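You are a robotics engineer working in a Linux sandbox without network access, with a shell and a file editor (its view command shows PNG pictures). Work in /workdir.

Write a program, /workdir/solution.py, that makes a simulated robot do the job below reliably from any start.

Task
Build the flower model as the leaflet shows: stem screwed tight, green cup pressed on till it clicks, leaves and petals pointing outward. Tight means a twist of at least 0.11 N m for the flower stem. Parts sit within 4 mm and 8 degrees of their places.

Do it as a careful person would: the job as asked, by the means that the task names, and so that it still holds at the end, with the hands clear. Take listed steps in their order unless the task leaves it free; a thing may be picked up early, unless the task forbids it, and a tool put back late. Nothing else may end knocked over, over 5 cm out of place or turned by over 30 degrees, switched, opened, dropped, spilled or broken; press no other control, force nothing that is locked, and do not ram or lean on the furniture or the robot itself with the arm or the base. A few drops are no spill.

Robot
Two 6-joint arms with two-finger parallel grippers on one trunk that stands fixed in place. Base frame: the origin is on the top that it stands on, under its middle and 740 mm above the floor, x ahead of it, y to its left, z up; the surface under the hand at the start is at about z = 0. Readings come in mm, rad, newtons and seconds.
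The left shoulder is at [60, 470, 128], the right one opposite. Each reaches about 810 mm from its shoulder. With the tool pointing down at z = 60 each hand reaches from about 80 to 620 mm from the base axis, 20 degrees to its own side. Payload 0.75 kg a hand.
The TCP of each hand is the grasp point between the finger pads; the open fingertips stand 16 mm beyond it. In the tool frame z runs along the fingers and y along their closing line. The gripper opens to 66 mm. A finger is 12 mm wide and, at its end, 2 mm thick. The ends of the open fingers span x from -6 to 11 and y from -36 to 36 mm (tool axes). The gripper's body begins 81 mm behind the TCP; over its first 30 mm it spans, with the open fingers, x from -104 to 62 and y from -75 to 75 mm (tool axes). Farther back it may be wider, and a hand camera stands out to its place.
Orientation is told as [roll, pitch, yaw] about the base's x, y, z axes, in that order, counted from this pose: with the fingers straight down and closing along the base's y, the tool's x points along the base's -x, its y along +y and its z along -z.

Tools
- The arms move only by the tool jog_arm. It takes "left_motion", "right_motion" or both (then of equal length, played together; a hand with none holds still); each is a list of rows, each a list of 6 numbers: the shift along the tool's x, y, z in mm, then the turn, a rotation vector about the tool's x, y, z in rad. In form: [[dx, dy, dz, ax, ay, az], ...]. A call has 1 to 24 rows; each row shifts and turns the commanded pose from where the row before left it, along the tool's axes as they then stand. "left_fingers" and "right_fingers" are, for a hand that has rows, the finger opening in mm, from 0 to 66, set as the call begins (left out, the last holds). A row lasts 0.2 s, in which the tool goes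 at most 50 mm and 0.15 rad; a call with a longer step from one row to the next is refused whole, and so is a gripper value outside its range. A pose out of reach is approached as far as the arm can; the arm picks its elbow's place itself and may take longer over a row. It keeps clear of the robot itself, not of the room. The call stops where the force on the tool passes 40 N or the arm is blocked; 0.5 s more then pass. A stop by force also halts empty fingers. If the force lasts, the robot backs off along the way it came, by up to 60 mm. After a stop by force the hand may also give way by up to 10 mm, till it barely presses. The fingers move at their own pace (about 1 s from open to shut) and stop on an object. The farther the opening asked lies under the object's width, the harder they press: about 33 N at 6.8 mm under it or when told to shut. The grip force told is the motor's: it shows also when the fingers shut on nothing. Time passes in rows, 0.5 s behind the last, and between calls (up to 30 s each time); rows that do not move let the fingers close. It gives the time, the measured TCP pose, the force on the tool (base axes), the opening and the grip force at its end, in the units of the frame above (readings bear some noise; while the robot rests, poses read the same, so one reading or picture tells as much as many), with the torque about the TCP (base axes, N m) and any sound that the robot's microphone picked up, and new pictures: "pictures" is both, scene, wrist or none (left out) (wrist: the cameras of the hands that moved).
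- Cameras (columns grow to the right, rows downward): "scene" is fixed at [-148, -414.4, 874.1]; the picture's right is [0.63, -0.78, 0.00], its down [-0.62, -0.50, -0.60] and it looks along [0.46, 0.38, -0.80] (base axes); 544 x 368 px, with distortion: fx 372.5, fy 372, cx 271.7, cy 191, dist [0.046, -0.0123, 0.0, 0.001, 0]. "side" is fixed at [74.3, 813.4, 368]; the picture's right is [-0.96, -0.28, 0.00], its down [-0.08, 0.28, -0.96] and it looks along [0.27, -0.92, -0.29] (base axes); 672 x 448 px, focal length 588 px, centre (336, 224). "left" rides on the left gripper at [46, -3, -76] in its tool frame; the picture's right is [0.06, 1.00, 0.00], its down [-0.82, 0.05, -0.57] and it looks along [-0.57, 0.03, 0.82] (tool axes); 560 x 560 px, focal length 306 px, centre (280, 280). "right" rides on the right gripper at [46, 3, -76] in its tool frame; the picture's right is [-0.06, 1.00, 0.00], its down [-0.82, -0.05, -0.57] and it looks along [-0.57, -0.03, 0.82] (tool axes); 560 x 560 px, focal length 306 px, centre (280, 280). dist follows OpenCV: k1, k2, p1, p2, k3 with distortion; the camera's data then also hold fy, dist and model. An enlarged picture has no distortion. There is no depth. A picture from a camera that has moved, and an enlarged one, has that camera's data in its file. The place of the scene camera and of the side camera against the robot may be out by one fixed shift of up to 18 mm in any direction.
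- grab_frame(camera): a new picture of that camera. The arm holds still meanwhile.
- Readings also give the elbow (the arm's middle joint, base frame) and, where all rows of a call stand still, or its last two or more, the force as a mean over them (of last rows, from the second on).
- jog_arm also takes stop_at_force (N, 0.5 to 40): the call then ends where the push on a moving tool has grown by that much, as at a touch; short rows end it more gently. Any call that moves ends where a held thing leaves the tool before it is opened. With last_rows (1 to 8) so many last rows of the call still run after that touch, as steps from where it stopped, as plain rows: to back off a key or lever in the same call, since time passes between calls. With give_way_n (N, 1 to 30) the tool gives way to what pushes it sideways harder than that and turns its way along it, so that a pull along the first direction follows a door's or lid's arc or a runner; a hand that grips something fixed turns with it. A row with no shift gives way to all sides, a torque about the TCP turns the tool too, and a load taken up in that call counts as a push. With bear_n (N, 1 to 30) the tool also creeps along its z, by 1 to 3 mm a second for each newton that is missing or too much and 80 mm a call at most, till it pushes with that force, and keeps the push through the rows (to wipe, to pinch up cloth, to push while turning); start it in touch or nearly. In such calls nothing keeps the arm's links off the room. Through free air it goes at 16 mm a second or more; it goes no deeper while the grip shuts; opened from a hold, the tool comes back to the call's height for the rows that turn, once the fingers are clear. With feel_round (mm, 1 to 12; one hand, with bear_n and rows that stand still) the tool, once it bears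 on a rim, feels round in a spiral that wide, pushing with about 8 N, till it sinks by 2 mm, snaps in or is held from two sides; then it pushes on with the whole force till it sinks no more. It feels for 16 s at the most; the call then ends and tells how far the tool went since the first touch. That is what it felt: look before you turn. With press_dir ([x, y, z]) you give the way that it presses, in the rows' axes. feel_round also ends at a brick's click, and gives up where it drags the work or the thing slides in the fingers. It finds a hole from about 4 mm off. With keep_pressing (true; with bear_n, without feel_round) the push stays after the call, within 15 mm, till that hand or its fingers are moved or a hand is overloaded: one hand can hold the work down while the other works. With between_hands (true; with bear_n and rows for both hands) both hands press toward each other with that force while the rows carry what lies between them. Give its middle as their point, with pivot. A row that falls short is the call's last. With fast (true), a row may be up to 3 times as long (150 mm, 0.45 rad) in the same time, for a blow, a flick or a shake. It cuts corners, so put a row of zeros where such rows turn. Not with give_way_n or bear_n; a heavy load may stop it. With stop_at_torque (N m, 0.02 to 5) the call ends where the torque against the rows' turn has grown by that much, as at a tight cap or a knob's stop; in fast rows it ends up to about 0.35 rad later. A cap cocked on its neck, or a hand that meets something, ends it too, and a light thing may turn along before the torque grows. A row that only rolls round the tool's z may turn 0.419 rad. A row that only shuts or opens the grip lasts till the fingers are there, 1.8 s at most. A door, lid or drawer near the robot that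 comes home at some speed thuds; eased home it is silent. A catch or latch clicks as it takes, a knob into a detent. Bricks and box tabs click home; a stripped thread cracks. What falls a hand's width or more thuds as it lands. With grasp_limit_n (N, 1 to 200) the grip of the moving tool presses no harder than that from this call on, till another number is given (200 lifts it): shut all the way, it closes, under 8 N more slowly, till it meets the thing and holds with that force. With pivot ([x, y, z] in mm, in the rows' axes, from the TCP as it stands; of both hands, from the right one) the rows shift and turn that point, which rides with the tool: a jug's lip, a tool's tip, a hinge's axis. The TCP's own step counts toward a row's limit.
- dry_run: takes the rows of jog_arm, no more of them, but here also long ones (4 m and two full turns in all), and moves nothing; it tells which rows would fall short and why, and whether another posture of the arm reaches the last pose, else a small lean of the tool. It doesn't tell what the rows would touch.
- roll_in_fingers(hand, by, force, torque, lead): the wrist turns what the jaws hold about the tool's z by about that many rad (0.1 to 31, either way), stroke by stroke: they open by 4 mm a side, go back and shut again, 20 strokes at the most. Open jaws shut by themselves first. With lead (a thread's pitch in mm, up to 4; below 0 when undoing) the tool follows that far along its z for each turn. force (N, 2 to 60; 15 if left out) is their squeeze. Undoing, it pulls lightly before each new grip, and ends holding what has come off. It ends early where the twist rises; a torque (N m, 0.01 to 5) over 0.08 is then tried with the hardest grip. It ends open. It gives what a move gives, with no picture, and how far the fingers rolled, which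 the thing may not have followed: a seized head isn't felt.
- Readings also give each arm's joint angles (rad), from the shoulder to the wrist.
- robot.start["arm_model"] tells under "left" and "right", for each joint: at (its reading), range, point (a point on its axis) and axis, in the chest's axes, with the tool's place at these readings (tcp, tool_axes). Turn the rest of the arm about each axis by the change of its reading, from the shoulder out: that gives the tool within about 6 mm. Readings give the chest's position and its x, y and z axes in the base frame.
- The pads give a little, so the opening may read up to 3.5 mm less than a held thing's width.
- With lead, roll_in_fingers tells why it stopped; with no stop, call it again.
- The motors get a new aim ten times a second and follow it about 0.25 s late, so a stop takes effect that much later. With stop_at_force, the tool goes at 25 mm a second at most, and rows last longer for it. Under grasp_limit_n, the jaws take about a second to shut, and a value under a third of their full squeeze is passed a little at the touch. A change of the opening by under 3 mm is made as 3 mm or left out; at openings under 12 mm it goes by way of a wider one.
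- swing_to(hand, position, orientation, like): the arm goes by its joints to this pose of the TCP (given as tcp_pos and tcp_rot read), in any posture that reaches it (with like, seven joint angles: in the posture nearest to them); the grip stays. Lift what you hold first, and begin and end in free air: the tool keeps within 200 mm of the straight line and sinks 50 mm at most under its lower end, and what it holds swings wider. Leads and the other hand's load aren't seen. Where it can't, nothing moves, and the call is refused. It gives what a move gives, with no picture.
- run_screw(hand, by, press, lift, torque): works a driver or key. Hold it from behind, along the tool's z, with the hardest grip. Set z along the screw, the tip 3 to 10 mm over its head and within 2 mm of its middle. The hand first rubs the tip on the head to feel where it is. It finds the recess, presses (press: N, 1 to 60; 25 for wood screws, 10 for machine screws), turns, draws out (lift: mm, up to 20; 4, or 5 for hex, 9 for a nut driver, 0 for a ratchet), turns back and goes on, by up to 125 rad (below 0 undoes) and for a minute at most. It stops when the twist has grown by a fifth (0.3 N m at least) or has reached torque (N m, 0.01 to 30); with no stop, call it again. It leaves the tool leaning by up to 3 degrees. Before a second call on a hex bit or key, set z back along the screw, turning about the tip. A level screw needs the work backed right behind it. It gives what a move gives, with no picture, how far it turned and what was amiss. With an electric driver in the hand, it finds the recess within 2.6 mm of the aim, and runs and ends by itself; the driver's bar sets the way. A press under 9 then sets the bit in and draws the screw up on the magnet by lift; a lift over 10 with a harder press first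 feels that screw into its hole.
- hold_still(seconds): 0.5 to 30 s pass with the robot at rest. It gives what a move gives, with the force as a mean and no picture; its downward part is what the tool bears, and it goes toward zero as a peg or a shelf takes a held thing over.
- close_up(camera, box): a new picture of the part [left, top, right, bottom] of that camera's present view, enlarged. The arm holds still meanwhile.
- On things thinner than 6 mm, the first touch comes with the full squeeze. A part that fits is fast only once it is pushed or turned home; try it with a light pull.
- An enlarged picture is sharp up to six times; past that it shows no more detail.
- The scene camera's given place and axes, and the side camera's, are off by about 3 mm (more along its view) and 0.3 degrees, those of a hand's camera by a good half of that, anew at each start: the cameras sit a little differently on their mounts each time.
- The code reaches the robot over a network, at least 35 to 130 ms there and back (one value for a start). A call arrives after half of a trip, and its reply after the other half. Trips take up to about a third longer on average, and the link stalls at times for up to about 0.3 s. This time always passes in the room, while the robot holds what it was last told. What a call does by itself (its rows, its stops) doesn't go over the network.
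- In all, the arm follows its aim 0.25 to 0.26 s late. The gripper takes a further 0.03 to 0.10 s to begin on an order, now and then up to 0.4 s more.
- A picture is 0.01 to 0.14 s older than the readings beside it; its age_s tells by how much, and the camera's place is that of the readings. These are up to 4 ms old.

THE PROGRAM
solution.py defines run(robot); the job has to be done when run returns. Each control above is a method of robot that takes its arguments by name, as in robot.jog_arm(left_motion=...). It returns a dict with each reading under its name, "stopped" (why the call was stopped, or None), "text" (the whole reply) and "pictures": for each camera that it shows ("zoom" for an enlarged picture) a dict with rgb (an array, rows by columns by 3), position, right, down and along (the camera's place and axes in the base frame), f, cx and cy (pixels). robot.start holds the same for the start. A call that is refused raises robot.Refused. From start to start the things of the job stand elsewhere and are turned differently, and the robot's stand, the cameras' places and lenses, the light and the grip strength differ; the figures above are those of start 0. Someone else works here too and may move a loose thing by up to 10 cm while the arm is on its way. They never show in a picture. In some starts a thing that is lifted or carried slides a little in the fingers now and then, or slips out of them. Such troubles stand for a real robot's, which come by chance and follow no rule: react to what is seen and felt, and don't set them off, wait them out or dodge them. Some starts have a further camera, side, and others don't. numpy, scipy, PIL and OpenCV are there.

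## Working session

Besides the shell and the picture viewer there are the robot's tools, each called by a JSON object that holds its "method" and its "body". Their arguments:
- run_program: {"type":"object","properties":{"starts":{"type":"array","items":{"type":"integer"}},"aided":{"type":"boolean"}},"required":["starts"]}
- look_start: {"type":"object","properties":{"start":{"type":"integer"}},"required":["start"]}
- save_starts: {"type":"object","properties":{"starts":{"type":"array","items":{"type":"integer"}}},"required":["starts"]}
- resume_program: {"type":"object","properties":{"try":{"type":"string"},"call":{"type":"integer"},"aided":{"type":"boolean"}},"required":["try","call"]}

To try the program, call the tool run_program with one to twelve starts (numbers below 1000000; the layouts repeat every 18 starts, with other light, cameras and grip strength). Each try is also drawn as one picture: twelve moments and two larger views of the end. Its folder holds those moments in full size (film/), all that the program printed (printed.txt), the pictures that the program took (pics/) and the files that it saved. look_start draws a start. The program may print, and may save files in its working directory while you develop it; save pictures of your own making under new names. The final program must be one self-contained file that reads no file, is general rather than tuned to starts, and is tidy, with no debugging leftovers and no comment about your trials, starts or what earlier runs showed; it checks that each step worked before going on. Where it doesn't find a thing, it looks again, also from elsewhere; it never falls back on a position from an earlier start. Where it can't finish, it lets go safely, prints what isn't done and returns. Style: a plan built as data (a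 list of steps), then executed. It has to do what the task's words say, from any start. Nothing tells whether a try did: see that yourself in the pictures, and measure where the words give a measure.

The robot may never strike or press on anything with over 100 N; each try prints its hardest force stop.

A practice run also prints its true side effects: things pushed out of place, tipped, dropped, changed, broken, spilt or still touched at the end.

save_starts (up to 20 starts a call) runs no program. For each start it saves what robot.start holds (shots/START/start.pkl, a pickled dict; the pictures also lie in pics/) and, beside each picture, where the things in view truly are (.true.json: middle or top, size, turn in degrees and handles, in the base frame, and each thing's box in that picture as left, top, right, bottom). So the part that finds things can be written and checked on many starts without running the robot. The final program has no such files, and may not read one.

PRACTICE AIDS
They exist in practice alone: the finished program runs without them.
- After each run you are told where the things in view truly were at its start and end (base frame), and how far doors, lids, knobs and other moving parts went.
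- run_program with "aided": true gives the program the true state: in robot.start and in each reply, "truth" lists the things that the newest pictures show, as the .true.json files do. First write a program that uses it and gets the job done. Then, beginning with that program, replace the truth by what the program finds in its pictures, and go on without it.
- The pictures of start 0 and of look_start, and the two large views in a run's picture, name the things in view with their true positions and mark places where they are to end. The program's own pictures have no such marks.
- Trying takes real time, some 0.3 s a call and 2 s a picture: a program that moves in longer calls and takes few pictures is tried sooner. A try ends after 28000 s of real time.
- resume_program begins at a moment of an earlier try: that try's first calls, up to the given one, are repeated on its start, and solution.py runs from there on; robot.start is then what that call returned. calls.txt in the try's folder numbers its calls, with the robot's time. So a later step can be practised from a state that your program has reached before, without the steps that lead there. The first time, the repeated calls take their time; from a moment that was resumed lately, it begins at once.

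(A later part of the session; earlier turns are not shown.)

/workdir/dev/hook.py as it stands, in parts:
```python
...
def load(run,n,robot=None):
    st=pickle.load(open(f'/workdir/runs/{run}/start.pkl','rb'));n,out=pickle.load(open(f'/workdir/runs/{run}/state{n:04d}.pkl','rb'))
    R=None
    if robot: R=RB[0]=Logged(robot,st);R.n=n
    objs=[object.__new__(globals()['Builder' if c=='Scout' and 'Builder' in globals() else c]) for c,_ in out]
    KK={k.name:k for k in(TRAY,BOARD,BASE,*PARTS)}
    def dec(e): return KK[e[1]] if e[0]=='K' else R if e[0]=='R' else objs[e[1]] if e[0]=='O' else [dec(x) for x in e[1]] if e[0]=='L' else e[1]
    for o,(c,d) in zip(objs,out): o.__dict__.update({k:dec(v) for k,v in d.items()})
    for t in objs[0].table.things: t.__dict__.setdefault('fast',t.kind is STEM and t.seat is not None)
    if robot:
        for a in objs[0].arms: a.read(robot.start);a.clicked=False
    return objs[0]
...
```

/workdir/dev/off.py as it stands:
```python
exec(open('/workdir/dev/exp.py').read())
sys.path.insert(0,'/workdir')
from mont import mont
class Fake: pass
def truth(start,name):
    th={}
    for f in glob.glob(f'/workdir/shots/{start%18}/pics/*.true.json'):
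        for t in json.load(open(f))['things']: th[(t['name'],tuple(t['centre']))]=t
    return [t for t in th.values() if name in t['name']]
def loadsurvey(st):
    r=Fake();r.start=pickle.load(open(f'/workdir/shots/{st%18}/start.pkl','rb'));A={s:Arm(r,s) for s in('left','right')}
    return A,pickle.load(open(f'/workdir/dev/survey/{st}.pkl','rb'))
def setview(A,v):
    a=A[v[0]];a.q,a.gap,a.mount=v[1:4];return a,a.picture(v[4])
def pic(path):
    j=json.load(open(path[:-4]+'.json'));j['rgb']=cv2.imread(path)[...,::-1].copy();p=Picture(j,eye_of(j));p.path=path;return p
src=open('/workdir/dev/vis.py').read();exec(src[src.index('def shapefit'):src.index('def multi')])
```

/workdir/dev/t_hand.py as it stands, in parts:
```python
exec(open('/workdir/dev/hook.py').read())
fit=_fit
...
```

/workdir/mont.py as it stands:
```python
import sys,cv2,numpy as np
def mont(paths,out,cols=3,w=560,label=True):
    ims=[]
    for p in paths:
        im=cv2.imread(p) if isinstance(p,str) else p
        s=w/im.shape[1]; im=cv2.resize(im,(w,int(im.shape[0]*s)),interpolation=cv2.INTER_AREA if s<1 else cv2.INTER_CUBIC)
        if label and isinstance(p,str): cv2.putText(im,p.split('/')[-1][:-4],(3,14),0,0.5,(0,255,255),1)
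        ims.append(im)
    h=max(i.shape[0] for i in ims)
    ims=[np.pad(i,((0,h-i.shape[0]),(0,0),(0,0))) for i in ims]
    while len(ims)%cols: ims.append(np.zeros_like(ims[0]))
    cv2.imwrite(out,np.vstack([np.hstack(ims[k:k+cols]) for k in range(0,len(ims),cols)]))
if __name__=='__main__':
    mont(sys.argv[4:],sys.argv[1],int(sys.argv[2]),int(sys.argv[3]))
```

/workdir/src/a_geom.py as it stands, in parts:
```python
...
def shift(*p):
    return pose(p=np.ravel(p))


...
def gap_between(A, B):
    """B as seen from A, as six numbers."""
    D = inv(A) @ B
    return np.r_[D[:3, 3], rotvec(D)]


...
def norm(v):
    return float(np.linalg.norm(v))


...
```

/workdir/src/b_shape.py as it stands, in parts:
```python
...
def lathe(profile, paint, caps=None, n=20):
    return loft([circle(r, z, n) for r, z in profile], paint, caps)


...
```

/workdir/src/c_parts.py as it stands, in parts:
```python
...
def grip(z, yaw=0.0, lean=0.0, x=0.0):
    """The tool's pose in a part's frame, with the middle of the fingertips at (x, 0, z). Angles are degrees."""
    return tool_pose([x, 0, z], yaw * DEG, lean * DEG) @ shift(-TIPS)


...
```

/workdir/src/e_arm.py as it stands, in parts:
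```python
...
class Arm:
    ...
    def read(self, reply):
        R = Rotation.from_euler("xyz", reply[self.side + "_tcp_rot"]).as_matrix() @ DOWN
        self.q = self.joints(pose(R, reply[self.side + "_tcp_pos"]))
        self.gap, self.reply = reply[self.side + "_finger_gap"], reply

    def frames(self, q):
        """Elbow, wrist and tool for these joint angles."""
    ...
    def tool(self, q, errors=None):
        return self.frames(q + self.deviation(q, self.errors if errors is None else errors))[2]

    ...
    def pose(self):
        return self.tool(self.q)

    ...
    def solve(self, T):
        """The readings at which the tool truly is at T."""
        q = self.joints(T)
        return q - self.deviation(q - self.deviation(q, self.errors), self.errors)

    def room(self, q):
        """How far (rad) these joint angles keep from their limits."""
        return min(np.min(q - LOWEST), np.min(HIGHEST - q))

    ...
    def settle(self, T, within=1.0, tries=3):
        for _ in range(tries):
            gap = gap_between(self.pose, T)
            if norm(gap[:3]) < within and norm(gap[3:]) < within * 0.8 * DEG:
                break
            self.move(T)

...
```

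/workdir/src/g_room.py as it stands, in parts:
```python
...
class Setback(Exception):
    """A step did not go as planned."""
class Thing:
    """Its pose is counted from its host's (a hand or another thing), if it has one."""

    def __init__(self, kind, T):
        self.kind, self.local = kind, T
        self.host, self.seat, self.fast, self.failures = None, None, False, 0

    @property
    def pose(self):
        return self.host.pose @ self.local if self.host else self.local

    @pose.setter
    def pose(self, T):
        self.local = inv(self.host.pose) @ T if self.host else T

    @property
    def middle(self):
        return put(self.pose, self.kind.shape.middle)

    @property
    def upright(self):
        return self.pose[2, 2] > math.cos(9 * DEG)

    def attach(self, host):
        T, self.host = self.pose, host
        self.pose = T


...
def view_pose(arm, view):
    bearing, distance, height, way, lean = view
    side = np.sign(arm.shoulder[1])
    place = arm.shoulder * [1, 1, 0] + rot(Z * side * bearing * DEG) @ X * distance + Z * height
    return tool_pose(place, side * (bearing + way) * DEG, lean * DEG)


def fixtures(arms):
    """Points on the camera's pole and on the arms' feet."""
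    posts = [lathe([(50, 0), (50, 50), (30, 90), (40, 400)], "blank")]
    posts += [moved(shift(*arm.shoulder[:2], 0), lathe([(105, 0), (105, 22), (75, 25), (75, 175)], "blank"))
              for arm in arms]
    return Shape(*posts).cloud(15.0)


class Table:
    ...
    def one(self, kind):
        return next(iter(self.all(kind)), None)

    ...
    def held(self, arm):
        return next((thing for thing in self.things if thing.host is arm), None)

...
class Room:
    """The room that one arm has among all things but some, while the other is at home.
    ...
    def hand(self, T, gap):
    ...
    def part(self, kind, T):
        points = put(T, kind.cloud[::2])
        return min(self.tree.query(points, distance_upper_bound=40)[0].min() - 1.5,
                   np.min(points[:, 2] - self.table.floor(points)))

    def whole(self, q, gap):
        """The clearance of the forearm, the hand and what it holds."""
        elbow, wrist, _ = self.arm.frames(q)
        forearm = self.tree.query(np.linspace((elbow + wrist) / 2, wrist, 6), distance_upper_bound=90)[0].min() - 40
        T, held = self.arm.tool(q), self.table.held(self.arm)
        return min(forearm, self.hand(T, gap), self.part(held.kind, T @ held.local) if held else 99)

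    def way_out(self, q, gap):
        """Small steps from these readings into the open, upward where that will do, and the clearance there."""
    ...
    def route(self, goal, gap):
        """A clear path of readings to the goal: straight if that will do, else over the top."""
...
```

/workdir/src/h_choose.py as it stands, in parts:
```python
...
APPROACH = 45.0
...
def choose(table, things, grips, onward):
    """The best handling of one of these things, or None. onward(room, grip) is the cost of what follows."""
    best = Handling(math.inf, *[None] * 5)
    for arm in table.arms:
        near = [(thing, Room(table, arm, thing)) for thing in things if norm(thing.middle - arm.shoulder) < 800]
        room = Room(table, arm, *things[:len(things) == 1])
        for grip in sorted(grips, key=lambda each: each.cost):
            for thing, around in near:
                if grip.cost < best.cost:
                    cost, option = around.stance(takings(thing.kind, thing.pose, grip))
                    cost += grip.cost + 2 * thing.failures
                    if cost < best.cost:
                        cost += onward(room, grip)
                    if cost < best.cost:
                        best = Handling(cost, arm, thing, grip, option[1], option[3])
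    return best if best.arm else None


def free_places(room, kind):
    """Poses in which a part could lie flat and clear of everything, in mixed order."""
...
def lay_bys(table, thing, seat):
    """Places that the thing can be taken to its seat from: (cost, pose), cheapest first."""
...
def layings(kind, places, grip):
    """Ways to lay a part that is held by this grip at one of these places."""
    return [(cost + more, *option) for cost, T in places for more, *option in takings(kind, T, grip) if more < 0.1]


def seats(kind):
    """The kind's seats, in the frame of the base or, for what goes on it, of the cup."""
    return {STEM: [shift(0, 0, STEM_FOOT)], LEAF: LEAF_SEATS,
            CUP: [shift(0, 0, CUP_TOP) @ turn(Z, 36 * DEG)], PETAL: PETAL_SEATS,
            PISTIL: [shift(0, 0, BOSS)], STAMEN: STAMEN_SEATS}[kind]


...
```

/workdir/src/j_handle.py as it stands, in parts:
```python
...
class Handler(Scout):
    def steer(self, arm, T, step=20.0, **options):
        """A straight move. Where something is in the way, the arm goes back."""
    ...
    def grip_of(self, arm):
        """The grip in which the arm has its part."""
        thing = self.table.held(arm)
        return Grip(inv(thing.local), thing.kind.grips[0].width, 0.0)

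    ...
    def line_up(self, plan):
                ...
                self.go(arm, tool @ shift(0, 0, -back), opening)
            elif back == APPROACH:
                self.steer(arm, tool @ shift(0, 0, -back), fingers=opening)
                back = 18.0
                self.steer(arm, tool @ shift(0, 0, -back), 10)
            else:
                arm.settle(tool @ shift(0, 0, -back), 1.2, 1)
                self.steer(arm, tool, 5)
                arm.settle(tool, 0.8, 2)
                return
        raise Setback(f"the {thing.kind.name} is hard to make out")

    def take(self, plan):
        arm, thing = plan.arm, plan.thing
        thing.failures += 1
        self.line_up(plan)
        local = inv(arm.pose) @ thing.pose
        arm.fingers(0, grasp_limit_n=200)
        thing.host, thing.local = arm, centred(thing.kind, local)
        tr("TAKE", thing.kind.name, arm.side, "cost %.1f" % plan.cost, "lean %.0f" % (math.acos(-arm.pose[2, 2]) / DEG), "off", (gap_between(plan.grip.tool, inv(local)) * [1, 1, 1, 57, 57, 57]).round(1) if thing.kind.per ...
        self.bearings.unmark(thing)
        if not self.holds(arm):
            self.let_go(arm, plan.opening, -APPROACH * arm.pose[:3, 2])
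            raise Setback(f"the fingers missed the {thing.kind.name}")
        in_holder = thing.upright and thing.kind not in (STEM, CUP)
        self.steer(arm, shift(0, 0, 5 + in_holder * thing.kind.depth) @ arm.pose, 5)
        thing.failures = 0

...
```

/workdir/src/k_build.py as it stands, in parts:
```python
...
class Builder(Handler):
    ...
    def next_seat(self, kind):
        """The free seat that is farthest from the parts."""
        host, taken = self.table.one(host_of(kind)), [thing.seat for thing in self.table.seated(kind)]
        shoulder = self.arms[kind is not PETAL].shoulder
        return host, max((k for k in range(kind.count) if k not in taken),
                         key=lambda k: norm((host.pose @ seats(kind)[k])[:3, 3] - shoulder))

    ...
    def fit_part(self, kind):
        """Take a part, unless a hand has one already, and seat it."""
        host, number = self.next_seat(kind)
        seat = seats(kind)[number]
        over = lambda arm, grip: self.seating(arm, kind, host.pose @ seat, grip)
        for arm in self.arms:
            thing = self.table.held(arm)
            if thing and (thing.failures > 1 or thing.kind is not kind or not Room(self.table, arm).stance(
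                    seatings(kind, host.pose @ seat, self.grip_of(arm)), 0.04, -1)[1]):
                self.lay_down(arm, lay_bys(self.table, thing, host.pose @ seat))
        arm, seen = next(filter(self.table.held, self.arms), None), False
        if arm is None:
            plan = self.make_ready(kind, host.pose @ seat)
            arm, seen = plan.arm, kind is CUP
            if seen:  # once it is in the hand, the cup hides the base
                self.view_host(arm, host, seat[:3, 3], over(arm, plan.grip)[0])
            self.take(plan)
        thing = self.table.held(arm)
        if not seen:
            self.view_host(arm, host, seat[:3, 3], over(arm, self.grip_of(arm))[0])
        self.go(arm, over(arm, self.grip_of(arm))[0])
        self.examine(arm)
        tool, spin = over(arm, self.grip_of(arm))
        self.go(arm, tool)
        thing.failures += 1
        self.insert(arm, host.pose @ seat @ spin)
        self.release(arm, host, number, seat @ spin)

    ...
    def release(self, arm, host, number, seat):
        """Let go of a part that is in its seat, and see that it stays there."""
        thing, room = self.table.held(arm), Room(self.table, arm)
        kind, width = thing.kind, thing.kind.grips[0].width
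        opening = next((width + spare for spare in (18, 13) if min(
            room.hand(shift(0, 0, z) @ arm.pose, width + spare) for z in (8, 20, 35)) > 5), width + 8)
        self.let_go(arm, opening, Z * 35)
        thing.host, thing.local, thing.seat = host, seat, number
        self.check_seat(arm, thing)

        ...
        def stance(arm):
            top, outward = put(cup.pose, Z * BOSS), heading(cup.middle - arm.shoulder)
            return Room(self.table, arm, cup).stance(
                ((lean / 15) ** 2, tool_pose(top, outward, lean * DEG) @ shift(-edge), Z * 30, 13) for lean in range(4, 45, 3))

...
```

```bash
cd /workdir && python3 - <<'E'
p='src/g_room.py';s=open(p).read()
s=s.replace("lathe([(105, 0), (105, 22), (75, 25), (75, 175)]","lathe([(125, 0), (125, 32), (80, 45), (80, 175)]")
s=s.replace("self.host, self.seat, self.fast, self.failures = None, None, False, 0","self.host, self.seat, self.fast, self.tries = None, None, False, []")
s=s.replace('''    """Its pose is counted from its host's (a hand or another thing), if it has one."""''','''    """Its pose is counted from its host's (a hand or another thing), if it has one.
    fast: screwed or clicked home. tries: the tool's poses in which taking or seating it has failed."""''')
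open(p,'w').write(s)
p='src/h_choose.py';s=open(p).read()
s=s.replace('''                    cost += grip.cost + 2 * thing.failures
''','''                    cost += grip.cost + sum(1 + 3 * (norm(gap_between(T, option[1])[3:]) < 8 * DEG)
                                            for T in thing.tries if option)
''')
open(p,'w').write(s)
p='src/j_handle.py';s=open(p).read()
s=s.replace("        thing.failures += 1\n","        thing.tries.append(plan.tool)\n")
s=s.replace("thing.failures = 0","thing.tries.clear()")
s=s.replace('''                arm.settle(tool, 0.8, 2)
                return
''','''                arm.settle(tool, 0.8, 2)
                if norm(gap_between(arm.pose, tool)[:3]) > 2 + 2 * len(thing.tries):
                    self.steer(arm, tool @ shift(0, 0, -APPROACH), 8)
                    raise Setback(f"the fingers do not get round the {thing.kind.name}")
                return
''')
open(p,'w').write(s)
p='src/k_build.py';s=open(p).read()
s=s.replace("thing.failures > 1","len(thing.tries) > 1").replace("        thing.failures += 1\n","        thing.tries.append(tool)\n")
s=s.replace("thing.host, thing.local, thing.seat = host, seat, number","thing.host, thing.local, thing.seat, thing.tries = host, seat, number, []")
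open(p,'w').write(s)
p='dev/hook.py';s=open(p).read()
s=s.replace("t.kind is STEM and t.seat is not None)","t.kind is STEM and t.seat is not None);t.__dict__.setdefault('tries',[])")
open(p,'w').write(s)
E
grep -n "failures" src/*; cat dev/t_plan.py; cat > solution.py <<'E'
exec(open('/workdir/dev/hook.py').read())
def run(robot): whole(robot,3)
E
cd /tmp/w; time python3 /workdir/dev/t_plan.py 0 2>&1 | tail -20
```

```text
exec(open('/workdir/dev/off.py').read())
MID={'petal':[40,0,13],'leaf':[44,0,20.5],'stamen':[0,0,21],'pistil':[0,0,25],'stem':[0,0,58.5],'cup':[-7,0,-11],'base':[0,0,-6]}
def world(st):
    r=Fake();r.start=pickle.load(open(f'/workdir/shots/{st%18}/start.pkl','rb'));arms=[Arm(r,s) for s in('left','right')]
    for a,s in zip(arms,(1,-1)): a.q=a.solve(tool_pose([359,s*496,330],-s*85*DEG))
    tb=Table(arms)
    for k in(BASE,CUP,STEM,LEAF,PETAL,PISTIL,STAMEN):
        for t in truth(st,k.name):
            T=shift(t['centre'])@turn(Z,(t['yaw']-90*(k is BASE)+90*(k is CUP))*DEG)@turn(Y,t['tilt']*DEG)@shift(-np.array(MID[k.name]))
            tb.things.append(Thing(k,T))
    s=tb.one(STEM).pose[:3,3];tb.things+=[Thing(TRAY,shift(s[0]+40,s[1]+200,8)),Thing(BOARD,shift(s[0]+225,0,0))]
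    return tb
def build(tb,verbose=False):
    base=tb.one(BASE);out=[]
    for kind in(STEM,LEAF,CUP,PETAL,PISTIL,STAMEN):
        host=base if kind in(STEM,LEAF,CUP) else tb.one(CUP);s=kind.name+':'
        far=np.mean([t.middle for t in tb.loose(kind)],0);sh=min(tb.arms,key=lambda a:norm(a.shoulder-far)).shoulder
        for seat in sorted(seats(kind),key=lambda S:-norm((host.pose@S)[:3,3]-sh)):
            S=host.pose@seat;h=choose(tb,tb.loose(kind),kind.grips,lambda room,g:room.stance(seatings(kind,S,g))[0])
            if h is None:
                th=tb.loose(kind)[0];t0=time.time();pl=lay_bys(tb,th,S);t1=time.time()
                h=choose(tb,[th],kind.all_grips,lambda room,g:room.stance(layings(kind,pl,g))[0]) if pl else None
                s+=f' R[{len(pl)},{h and round(h.cost)},{t1-t0:.0f}+{time.time()-t1:.0f}s]'
            else: th=h.thing;s+=' %.0f'%h.cost
            th.local=seat;th.host=host;th.seat=seat
        out.append(s)
    return '  '.join(out)
if __name__=='__main__':
  for st in map(int,sys.argv[1:]):
    tb=world(st);t0=time.time();p=tb.one(BASE).pose[:3,3]
    print(st,[round(norm((p-a.shoulder)[:2])) for a in tb.arms],build(tb),'%.0fs'%(time.time()-t0))
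0 [556, 537] stem: 0  leaf: R[287,2,2+0s] R[234,3,2+0s]  cup: 0  petal: 2 4 R[300,2,1+0s] 2 1  pistil: 2  stamen: 2 2 1 0 0 7s
real	0m8.105s
user	0m8.821s
sys	0m0.115s
```

```bash
cd /tmp/w; (python3 /workdir/dev/t_plan.py 1 2 3 4 5 6 7 8 9 > p1.txt 2>&1 &) ; python3 /workdir/dev/t_plan.py 10 11 12 13 14 15 16 17 > p2.txt 2>&1; sleep 15; cat p1.txt p2.txt | grep -c "None"; cat p1.txt p2.txt | grep "None" | cut -c1-200
```

```text
2
1 [442, 651] stem: 1  leaf: R[205,2,2+0s] R[205,2,2+0s]  cup: 1  petal: 0 1 1 1 R[300,None,1+0s]  pistil: 2  stamen: 0 1 1 2 1 6s
17 [479, 545] stem: 0  leaf: R[241,2,2+0s] 1  cup: 0  petal: 1 1 1 1 R[300,None,3+0s]  pistil: 1  stamen: 2 3 1 0 0 8s
```

{"method": "run_program", "body": {"starts": [0,3]}}

```text
start 0: the program ran to its end; ended at 901 s after 697 calls; force stops 0; side effects: none; picture: runs/047_start0/film.png
truly, at the start (base frame, mm): flower model base middle [338.0, -11.0, 26.0], turned 87.0 degrees; model petal middle [213.0, 347.0, 5.0], turned 25.0 degrees; model petal middle [345.0, 284.0, 35.0], turned -90.0 degrees; model petal middle [430.0, 284.0, 35.0], turned -90.0 degrees; model petal middle [300.0, 164.0, 35.0], turned -90.0 degrees; model petal middle [390.0, 164.0, 35.0], turned -90.0 degrees; model leaf middle [460.0, -340.0, 41.0], turned -90.0 degrees; model leaf middle [341.0, -431.0, 3.0], turned -166.0 degrees; model stamen middle [253.0, -195.0, 44.0], turned -90.0 degrees; model stamen middle [253.0, -237.0, 44.0], turned -90.0 degrees; model stamen middle [253.0, -279.0, 44.0], turned -90.0 degrees; model stamen middle [253.0, -321.0, 44.0], turned -90.0 degrees; model stamen middle [253.0, -363.0, 44.0], turned -90.0 degrees; model pistil middle [278.0, -137.0, 47.0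], turned 37.0 degrees; flower stem middle [305.0, -230.0, 67.0], turned -90.0 degrees; sepal cup middle [400.0, -195.0, 34.0], turned -90.0 degrees
truly, at the end (base frame, mm): flower model base middle [338.0, -10.0, 26.0], turned 28.0 degrees; model petal middle [213.0, 348.0, 5.0], turned 26.0 degrees; model petal middle [345.0, 284.0, 35.0], turned -90.0 degrees; model petal middle [430.0, 284.0, 35.0], turned -90.0 degrees; model petal middle [300.0, 164.0, 35.0], turned -90.0 degrees; model petal middle [390.0, 164.0, 35.0], turned -90.0 degrees; model leaf middle [65.0, -113.0, 3.0], turned 28.0 degrees; model leaf middle [341.0, -431.0, 3.0], turned -166.0 degrees; model stamen middle [253.0, -195.0, 44.0], turned -90.0 degrees; model stamen middle [253.0, -237.0, 44.0], turned -90.0 degrees; model stamen middle [253.0, -279.0, 44.0], turned -90.0 degrees; model stamen middle [253.0, -321.0, 44.0], turned -90.0 degrees; model stamen middle [253.0, -363.0, 44.0], turned -90.0 degrees; model pistil middle [278.0, -137.0, 47.0], turned 37.0 degrees; flower stem middle [338.0, -10.0, 91.0], turned 169.0 degrees; sepal cup middle [400.0, -195.0, 34.0], turned -90.0 degrees
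put in leaf 1: the leaf does not find its hole
put in leaf 1: the leaf does not find its hole
put in leaf 1: the leaf does not find its hole
Not done: put in leaf 1; put in leaf 2; set the cup on the stem; press the cup till it clicks; put in petal 1; put in petal 2; put in petal 3; put in petal 4; put in petal 5; put in the pistil; put in stamen 1; put in stamen 2; put in stamen 3; put in stamen 4; put in stamen 5; check the flower

start 3: the program ran to its end; ended at 523 s after 372 calls; force stops 0; side effects: flower petal3 is still touched; picture: runs/047_start3/film.png
truly, at the start (base frame, mm): flower model base middle [306.0, -46.0, 26.0], turned -90.0 degrees; model petal middle [194.0, 283.0, 8.0], turned -30.0 degrees; model petal middle [339.0, 347.0, 11.0], turned -37.0 degrees; model petal middle [485.0, 361.0, 8.0], turned -89.0 degrees; model petal middle [189.0, 155.0, 8.0], turned 30.0 degrees; model petal middle [386.0, 148.0, 35.0], turned -90.0 degrees; model leaf middle [457.0, -356.0, 41.0], turned -90.0 degrees; model leaf middle [392.0, -357.0, 41.0], turned -90.0 degrees; model stamen middle [250.0, -211.0, 44.0], turned -90.0 degrees; model stamen middle [250.0, -253.0, 44.0], turned -90.0 degrees; model stamen middle [250.0, -295.0, 44.0], turned -90.0 degrees; model stamen middle [250.0, -337.0, 44.0], turned -90.0 degrees; model stamen middle [250.0, -379.0, 44.0], turned -90.0 degrees; model pistil middle [251.0, -158.0, 47.0], turned 36.0 degrees; flower stem middle [302.0, -246.0, 67.0], turned -90.0 degrees; sepal cup middle [396.0, -211.0, 34.0], turned -90.0 degrees
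truly, at the end (base frame, mm): flower model base middle [307.0, -45.0, 26.0], turned -91.0 degrees; model petal middle [334.0, -134.0, 184.0], turned -73.0 degrees; model petal middle [339.0, 347.0, 10.0], turned -35.0 degrees; model petal middle [95.0, 148.0, 21.0], turned -87.0 degrees; model petal middle [189.0, 156.0, 8.0], turned 30.0 degrees; model petal middle [386.0, 148.0, 35.0], turned -90.0 degrees; model leaf middle [277.0, -126.0, 50.0], turned -111.0 degrees; model leaf middle [278.0, 35.0, 50.0], turned 109.0 degrees; model stamen middle [250.0, -211.0, 44.0], turned -90.0 degrees; model stamen middle [250.0, -253.0, 44.0], turned -90.0 degrees; model stamen middle [250.0, -295.0, 44.0], turned -90.0 degrees; model stamen middle [250.0, -337.0, 44.0], turned -90.0 degrees; model stamen middle [250.0, -379.0, 44.0], turned -90.0 degrees; model pistil middle [248.0, -159.0, 47.0], turned 36.0 degrees; flower stem middle [307.0, -45.0, 91.0], turned -73.0 degrees; sepal cup middle [305.0, -52.0, 163.0], turned -19.0 degrees
put in petal 2: the petal sits wrongly in the fingers
put in petal 2: there is no clear way for the arm
put in petal 2: there is no clear way for the arm
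take the hands clear: there is no clear way for the arm
take the hands clear: there is no clear way for the arm
take the hands clear: there is no clear way for the arm
Not done: put in petal 2; put in petal 3; put in petal 4; put in petal 5; put in the pistil; put in stamen 1; put in stamen 2; put in stamen 3; put in stamen 4; put in stamen 5; check the flower; take the hands clear
```

```bash
cd /workdir; cat > dev/sum.sh <<'E'
#!/bin/bash
# sum.sh run : compact summary
R=/workdir/runs/$1
grep -E "TAKE|SETBACK|SEATED|SCREWED|STATE|over " $R/trace.txt | awk '/ over /{n++;next} /SEATED/{printf "%s pokes %d\n",$0,n;n=0;next} /STATE setback/{next} {print}' | sed 's/  */ /g' | cut -c1-${2:-110}
grep -E "heard|stopped in|out of reach" $R/calls.log | sed 's/ {.*gap [0-9. ]*|//' | cut -c1-200 | head -12
E
chmod +x dev/sum.sh; for r in $(ls runs | tail -2); do echo $r; dev/sum.sh $r | grep -v STATE; done
```

```text
047_start0
80 TAKE stem right cost 0.2 lean 1 off [ 2.4 -0.1 80.7] gap 16.7
98 SEATED stem [ 0.3 -0.6 4.6 -0.3 0.2 1. ] pokes 1
177 SCREWED 0.19 [0.4 1.4 1.2] [ 0.1 0.4 -44.1]
188 TAKE leaf right cost 1.7 lean 3 off [-0.8 -1.6 0.6 0.4 -0.3 0.4] gap 13.2
209 TAKE leaf left cost 1.5 lean 49 off [-0. 0.5 0.3 0. -0.2 0.1] gap 12.4
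362 SETBACK the leaf does not find its hole
518 SETBACK the leaf does not find its hole
537 TAKE leaf left cost 1.5 lean 49 off [ 1.1 1.8 0.7 -0.4 0.1 0.3] gap 12.4
684 SETBACK the leaf does not find its hole
047_start3
82 TAKE stem right cost 0.0 lean 1 off [ 3.3 -0.4 81.1] gap 16.9
104 SEATED stem [-0. 0.7 4.7 0.1 -0.5 -0.8] pokes 3
183 SCREWED 0.19 [-0.8 -1.4 0.4] [ -0.6 -0.3 -148.9]
193 TAKE leaf right cost 1.6 lean 17 off [-0.5 -0.7 -0.8 -0. -0. 0.3] gap 12.3
242 SEATED leaf [-0.1 0.5 -0.1 -0. 4. -0. ] pokes 9
254 TAKE leaf right cost 1.7 lean 27 off [ 2.5 1.1 -1.8 -0. -0.1 -0.4] gap 12.6
276 SEATED leaf [ 0.1 0.4 -0.8 -0.2 3.1 0. ] pokes 2
287 TAKE cup right cost 0.1 lean 1 off [ 3.8 0.7 17.4] gap 27.0
303 SEATED cup [ 0.4 0.5 4.5 -0.5 -0.4 0.2] pokes 1
332 TAKE petal left cost 2.3 lean 6 off [-0.5 -0.4 -0.3 -0.2 -0.3 -0.3] gap 12.5
353 SEATED petal [ 1.1 -0.7 -0.2 0. 3.5 -0.1] pokes 1
363 TAKE petal left cost 4.4 lean 15 off [ 0. -1.2 1. 0.3 -0.1 -0.3] gap 12.3
369 SETBACK the petal sits wrongly in the fingers
369 SETBACK there is no clear way for the arm
369 SETBACK there is no clear way for the arm
372 SETBACK there is no clear way for the arm
372 SETBACK there is no clear way for the arm
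372 SETBACK there is no clear way for the arm
318 t=447.0 jog_arm heard: snap
```

```bash
cd /workdir; awk '$1>=98 && $1<=225' runs/047_start0/trace.txt | cut -c1-130 | awk '{ if ($2=="twist") {printf "%s(%s %s %s) ", $1,$3,$4,$5} else print "\n" $0}' | grep -v '^$' | head -60
```

```text
98  fit spot stem 0.99 210 [338.3 -12.5  37.1] tilt 0.2 d [ 0.3 -0.6  4.6] [-0.3  0.2  1. ]
98 SEATED stem [ 0.3 -0.6  4.6 -0.3  0.2  1. ]
98 STATE stand the stem on the base
100 view 2.49 [  5. -55.   0.]
102  fit spot base 0.88 272 [338.2 -11.4  32.9] tilt 0.2 d [-0.4  0.4  0.7] [0.1 0.  0. ]
110(-1.15 0.03 12.7) 111(-0.1 0.03 11.7) 112(0.95 0.01 13.0) 113(2.0 0.03 12.3) 121(-1.15 0.05 15.7) 122(-0.1 0.06 15.8) 123(0.95 0.04 15.5) 124(2.0 0.03 15.9) 132(-1.15 0.0 15.5) 133(-0.1 -0.03 15.6) 134(0.95 0.03 15.7) 135(2.0 -0.01 15.7) 143(-1.15 0.04 16.1) 144(-0.1 0.05 16.5) 145(0.95 0.02 16.7) 146(2.0 0.03 16.0) 154(-1.15 0.04 12.6) 155(-0.1 0.04 12.4) 156(0.95 0.04 12.6) 157(2.0 0.07 12.4) 163(-1.15 0.05 15.7) 164(-0.1 0.04 15.6) 165(0.95 0.05 16.6) 166(2.0 0.04 16.0) 172(-1.15 0.17 13.2) 174(-1.03 0.19 13.1) 
177  fit spot stem 1.00 203 [338.8 -10.3  33.6] tilt 0.3 d [-0.7  1.3  0.9] [-0.   0.4  0.9]
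177 SCREWED 0.19 [0.4 1.4 1.2] [  0.1   0.4 -44.1]
177 STATE screw the stem tight
181  fit spot leaf 0.98 277 [ 459.7 -296.    22.5] tilt 3.0 d [-1.  -1.9  4.4] [-0.9 -0.6 -1. ]
184  fit spot leaf 0.96 277 [ 459.8 -296.3   22.5] tilt 2.9 d [0.2 0.1 0.1] [ 0.2 -0.   0. ]
188 TAKE leaf right cost 1.7 lean 3 off [-0.8 -1.6  0.6  0.4 -0.3  0.4] gap 13.2
192  fit examine held 0.91 125 [ 102.  -181.4   39.8] tilt 34.0 d [-0.1  0.1  0.1] [ 0.3 -0.5  0.3]
198  fit spot leaf 0.95 225 [ 100.9 -182.6   12.7] tilt 36.0 d [-0.2  0.4  0.3] [-1.   0.8 -0.7]
202  fit spot leaf 0.99 218 [ 100.9 -178.9   12.3] tilt 35.1 d [2.8 2.1 1.5] [ 0.4 -0.8  0.8]
205  fit spot leaf 0.99 197 [ 101.5 -178.7   11.2] tilt 35.0 d [ 1.  -0.4 -0.7] [ 0.1 -0.2  0. ]
209 TAKE leaf left cost 1.5 lean 49 off [-0.   0.5  0.3  0.  -0.2  0.1] gap 12.4
210 view 2.05 [0. 0. 0.]
213  fit spot stalk 0.73 66 [338.1 -10.1  31.8] tilt 1.2 d [-0.3  1.6 -0.6] [ 1.  -0.4 -0.3]
215  fit examine held 0.99 177 [354.2  27.2  57.5] tilt 0.8 d [ 0.1 -0.1 -0. ] [-0.2 -0.   0. ]
219 over [0. 0.] [-1.1 -0.  16.9]
222 over [0. 0.] [-0.2 -2.1 18. ]
225 over [0. 0.] [ 0.2 -1.2 16. ]
```

```bash
cd /workdir; awk '$1>=104 && $1<=184' runs/047_start3/trace.txt | cut -c1-130 | awk '{ if ($2=="twist") {printf "%s(%s %s %s) ", $1,$3,$4,$5} else print "\n" $0}' | grep -v '^$' | head -20; awk '$1>=193 && $1<=242' runs/047_start3/trace.txt | cut -c1-110 | head -50;  awk '$1>=354' runs/047_start3/trace.txt | cut -c1-140
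```

```text
104  fit spot stem 0.96 202 [308.2 -43.   37. ] tilt 0.6 d [-0.   0.7  4.7] [ 0.1 -0.5 -0.9]
104 SEATED stem [-0.   0.7  4.7  0.1 -0.5 -0.8]
104 STATE stand the stem on the base
105 view 2.38 [0. 0. 0.]
107  fit spot base 0.78 269 [308.4 -42.6  32.1] tilt 0.7 d [ 0.2 -1.   0.1] [-0.2  0.6  0.1]
115(-1.15 0.05 12.6) 116(-0.1 0.01 12.9) 117(0.95 0.09 12.6) 118(2.0 0.04 12.5) 126(-1.15 0.12 13.3) 128(-1.03 0.07 12.9) 132(-1.15 0.07 13.2) 133(-0.1 0.06 12.1) 134(0.95 0.03 16.1) 135(2.0 0.07 16.0) 143(-1.15 0.08 15.9) 144(-0.1 0.02 15.9) 145(0.95 0.06 15.8) 146(2.0 0.06 16.1) 154(-1.15 0.06 15.8) 155(-0.1 0.03 15.4) 156(0.95 -0.01 15.9) 157(2.0 0.02 16.4) 165(-1.15 -0.02 12.3) 166(-0.1 0.04 12.5) 167(0.95 0.03 12.9) 168(2.0 0.04 12.3) 176(-1.15 0.03 13.4) 177(-0.1 0.01 13.0) 178(0.95 0.13 13.0) 180(1.07 0.19 12.9) 
183  fit spot stem 1.00 199 [309.  -41.4  32.4] tilt 0.6 d [1.4 0.8 0.1] [ 0.1 -0.5  1.1]
183 SCREWED 0.19 [-0.8 -1.4  0.4] [  -0.6   -0.3 -148.9]
183 STATE screw the stem tight
193 TAKE leaf right cost 1.6 lean 17 off [-0.5 -0.7 -0.8 -0.  -0.   0.3] gap 12.3
194 view 1.85 [0. 0. 0.]
199  fit spot stalk 0.97 71 [308.8 -42.4  31.8] tilt 0.4 d [-0.6 -0.4 -0.2] [-0.1  0.2 -0.7]
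201  fit examine held 0.95 164 [294.3  -5.3  57.7] tilt 1.0 d [ 0.6 -0.1 -0. ] [-0.2 -0.9  0.3]
205 over [0. 0.] [ 1.5 -1.  15.4]
208 over [0. 0.] [-1.1 -0.1 17. ]
211 over [0. 0.] [ 0.7 -0.4 17.7]
212    lower 13.2 [-0.1 -0.9 14.9] [4.3, 9.4, 11.9] 12.3
213    lower 10.4 [-0.2 -0.9 14.9] [-5.1, -12.7, 2.9] 12.3
216 over [2. 0.] [ 1.3  1.3 14.7]
219 over [2. 0.] [ 3.   0.1 17.6]
222 over [2. 0.] [ 1.  -0.5 18.3]
223    lower 13.8 [ 1.9  0.1 14.6] [1.9, 0.3, 3.3] 12.3
224    lower 10.1 [ 3.2 -0.9 14.9] [-0.9, -2.7, 10.3] 12.3
227 over [1.  1.7] [ 0.5  3.9 15.7]
230 over [1.  1.7] [ 1.3  1.4 14.7]
231    lower 10.2 [ 1.3  1.4 14.8] [4.1, 8.8, 12.8] 12.3
234 over [-1.   1.7] [-1.5  1.5 15. ]
235    lower 10.5 [-2.1  1.7 10. ] [3.4, 4.4, 3.0] 12.3
236    lower 5.5 [-1.5  2.2  5.3] [1.4, 2.8, 3.1] 12.3
237    lower 0.8 [-1.9  2.3  0.9] [2.7, 5.7, 6.1] 12.3
238    lower -3.6 [-1.9  2.3  0.8] [3.6, 7.8, 10.4] 12.3
242  fit spot leaf 0.99 220 [294.1  -5.6  31.9] tilt 4.0 d [-0.1  0.5 -0.1] [-0.  4. -0.]
242 SEATED leaf [-0.1  0.5 -0.1 -0.   4.  -0. ]
242 STATE put in leaf 1
356  fit spot petal 0.98 242 [475.4 410.6  14.2] tilt 24.9 d [-1.8  0.3 -0.4] [ 0.1 -0.2  1. ]
359  fit spot petal 0.92 228 [474.8 410.7  14.1] tilt 24.9 d [-0.1 -0.6 -0.2] [-0.  -0.  -0.1]
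363 TAKE petal left cost 4.4 lean 15 off [ 0.  -1.2  1.   0.3 -0.1 -0.3] gap 12.3
364 view 0.53 [0. 0. 0.]
367  fit spot cup 0.95 244 [306.7 -41.8 172.5] tilt 0.6 d [-0.3  0.6 -0.5] [ 0.1 -0.7 -0.6]
369  fit examine held 0.50 111 [358.8 -41.2 201.2] tilt 1.0 d [ 0.  -0.   0.1] [-0.1 -0.3  0. ]
369  fit examine held 0.79 83 [356.3 -41.2 200.5] tilt 16.2 d [-2.5 -0.  -0.5] [ -0.1 -15.6   0.1]
369 SETBACK the petal sits wrongly in the fingers
369 STATE setback
369 SETBACK there is no clear way for the arm
369 STATE setback
369 SETBACK there is no clear way for the arm
369 STATE setback
372  fit examine held 0.53 109 [ 88.9 190.6  37.3] tilt 25.7 d [ 0. -0.  0.] [ 0.  -0.1  0. ]
372  fit examine held 0.54 116 [ 88.9 190.8  37.7] tilt 25.2 d [-0.3  0.   0.3] [-0.5 -0.5 -0.2]
372  fit examine held 0.54 106 [ 89.  189.8  35.5] tilt 28.1 d [-0.9  0.   4.2] [-0.3  2.4  0.1]
372  fit examine held 0.97 110 [ 89.1 188.2  35.7] tilt 41.2 d [ 4.7 -0.  -0. ] [-0.1  3.4  0. ]
372 SETBACK there is no clear way for the arm
372 STATE setback
372 SETBACK there is no clear way for the arm
372 STATE setback
372 SETBACK there is no clear way for the arm
372 STATE setback
```

```bash
cd /workdir; rm -f v/*; python3 mont.py v/a.png 3 520 runs/047_start3/o0369_held.jpg runs/047_start3/o0372_held.jpg runs/047_start0/o0213_stalk.jpg; cd /tmp/w; cat > t.py <<'E'
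exec(open('/workdir/dev/hook.py').read())
for n in (369,372):
    b=load('047_start3',n);arm=b.arms[0];room=Room(b.table,arm);th=b.table.held(arm)
    print(n,arm.pose[:3,3],arm.q,'whole',room.whole(arm.q,12),room.hand(arm.pose,12),room.part(PETAL,th.pose))
    p,c=room.way_out(arm.q,12);print(len(p),c)
    for a in b.arms:
        H=view_pose(a,HOME);print(a.side,a.pose[:3,3],H[:3,3])
        try: print(len(Room(b.table,a).route(a.solve(H),66)))
        except Setback as e: print(e,Room(b.table,a).whole(a.q,66),Room(b.table,a).way_out(a.q,66)[1],Room(b.table,a).whole(a.solve(H),66))
E
python3 t.py
```

```text
369 [351.59 -41.33 219.77] [-1.29  0.92  0.46  0.68  1.48 -1.26] whole 12.444397804017887 22.826013124655166 12.444397804017887
3 28.42098729543215
left [351.59 -41.33 219.77] [358.86 496.15 330.  ]
1
right [ 356.92 -495.78  329.13] [ 358.86 -496.15  330.  ]
1
372 [ 89.68 181.33  54.78] [-1.49  0.17  2.02  0.01  0.92 -0.03] whole 7.236668168356566 37.612522763906725 7.236668168356566
4 31.236609983792214
left [ 89.68 181.33  54.78] [358.86 496.15 330.  ]
1
right [ 356.92 -495.78  329.13] [ 358.86 -496.15  330.  ]
1
```

View /workdir/v/a.png

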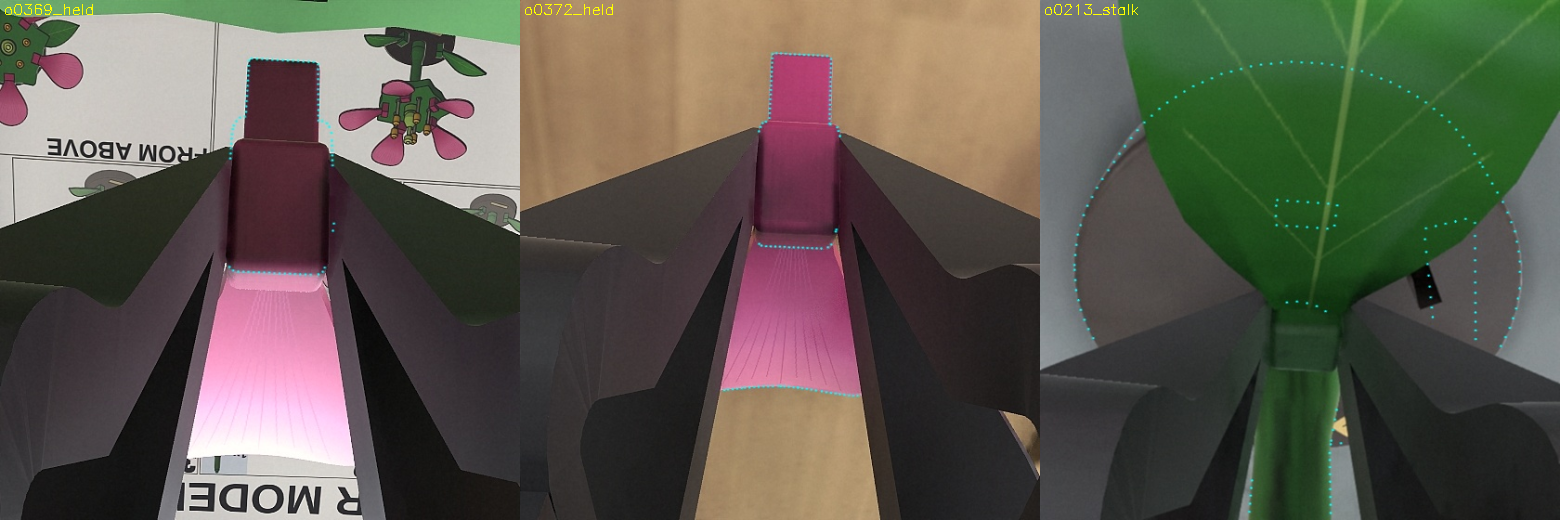

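```bash
cd /tmp/w; cat > t.py <<'E'
exec(open('/workdir/dev/hook.py').read())
for n in (369,372):
    b=load('047_start3',n);arm=b.arms[0];room=Room(b.table,arm);th=b.table.held(arm)
    host,k=b.next_seat(PETAL)
    places=lay_bys(b.table,th,host.pose@seats(PETAL)[k]) if n==369 else [(0, T) for T, _ in zip(free_places(room, th.kind), range(200))]
    c,o=room.stance(layings(PETAL,places,b.grip_of(arm)),0.06);G=shift(0,0,24)@o[1];g=arm.solve(G)
    print(n,c,G[:3,3],g,room.whole(g,12),room.hand(G,12),room.part(PETAL,G@th.local),(G@th.local)[:3,3],put(G@th.local,[86,0,37]))
    p,c=room.way_out(g,12);print(len(p),c,arm.tool(p[-1])[:3,3])
    e,w,_=arm.frames(g);d,i=room.tree.query(np.linspace((e+w)/2,w,6));print(e,w,d,room.points[i[-1]])
    try: room.route(g,12)
    except Setback as e: print(e)
E
python3 t.py
```

```text
369 0.9700392305354288 [135.44 -38.66  55.19] [-1.45  0.84  0.99  0.03  1.27  0.88] 24.000004220025016 26.58607709568591 24.000000000000004 [142.14 -32.08  37.77] [ 75.44 -97.63  33.32]
1 24.000004220025016 [135.44 -38.66  55.19]
[ 86.66 243.9  332.29] [120.59 -43.92 254.57] [107.93  94.42  83.16  79.53  84.68  96.15] [ 26.93 -22.29 252.38]
there is no clear way for the arm
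372 0.003062476266275938 [ 128.6  -118.22   57.96] [-1.45  0.96  0.78 -0.08  1.12  0.34] 23.99997032166827 28.716486536521757 23.999999999999986 [ 128.96 -116.6    37.77] [ 109.08 -207.98   33.32]
2 31.999940640833913 [ 128.6  -124.22   65.96]
[ 90.75 220.46 302.22] [126.91 -73.04 251.46] [ 97.27  86.32  81.86  87.14  98.61 112.13] [ 26.93 -22.29 252.38]
there is no clear way for the arm
```

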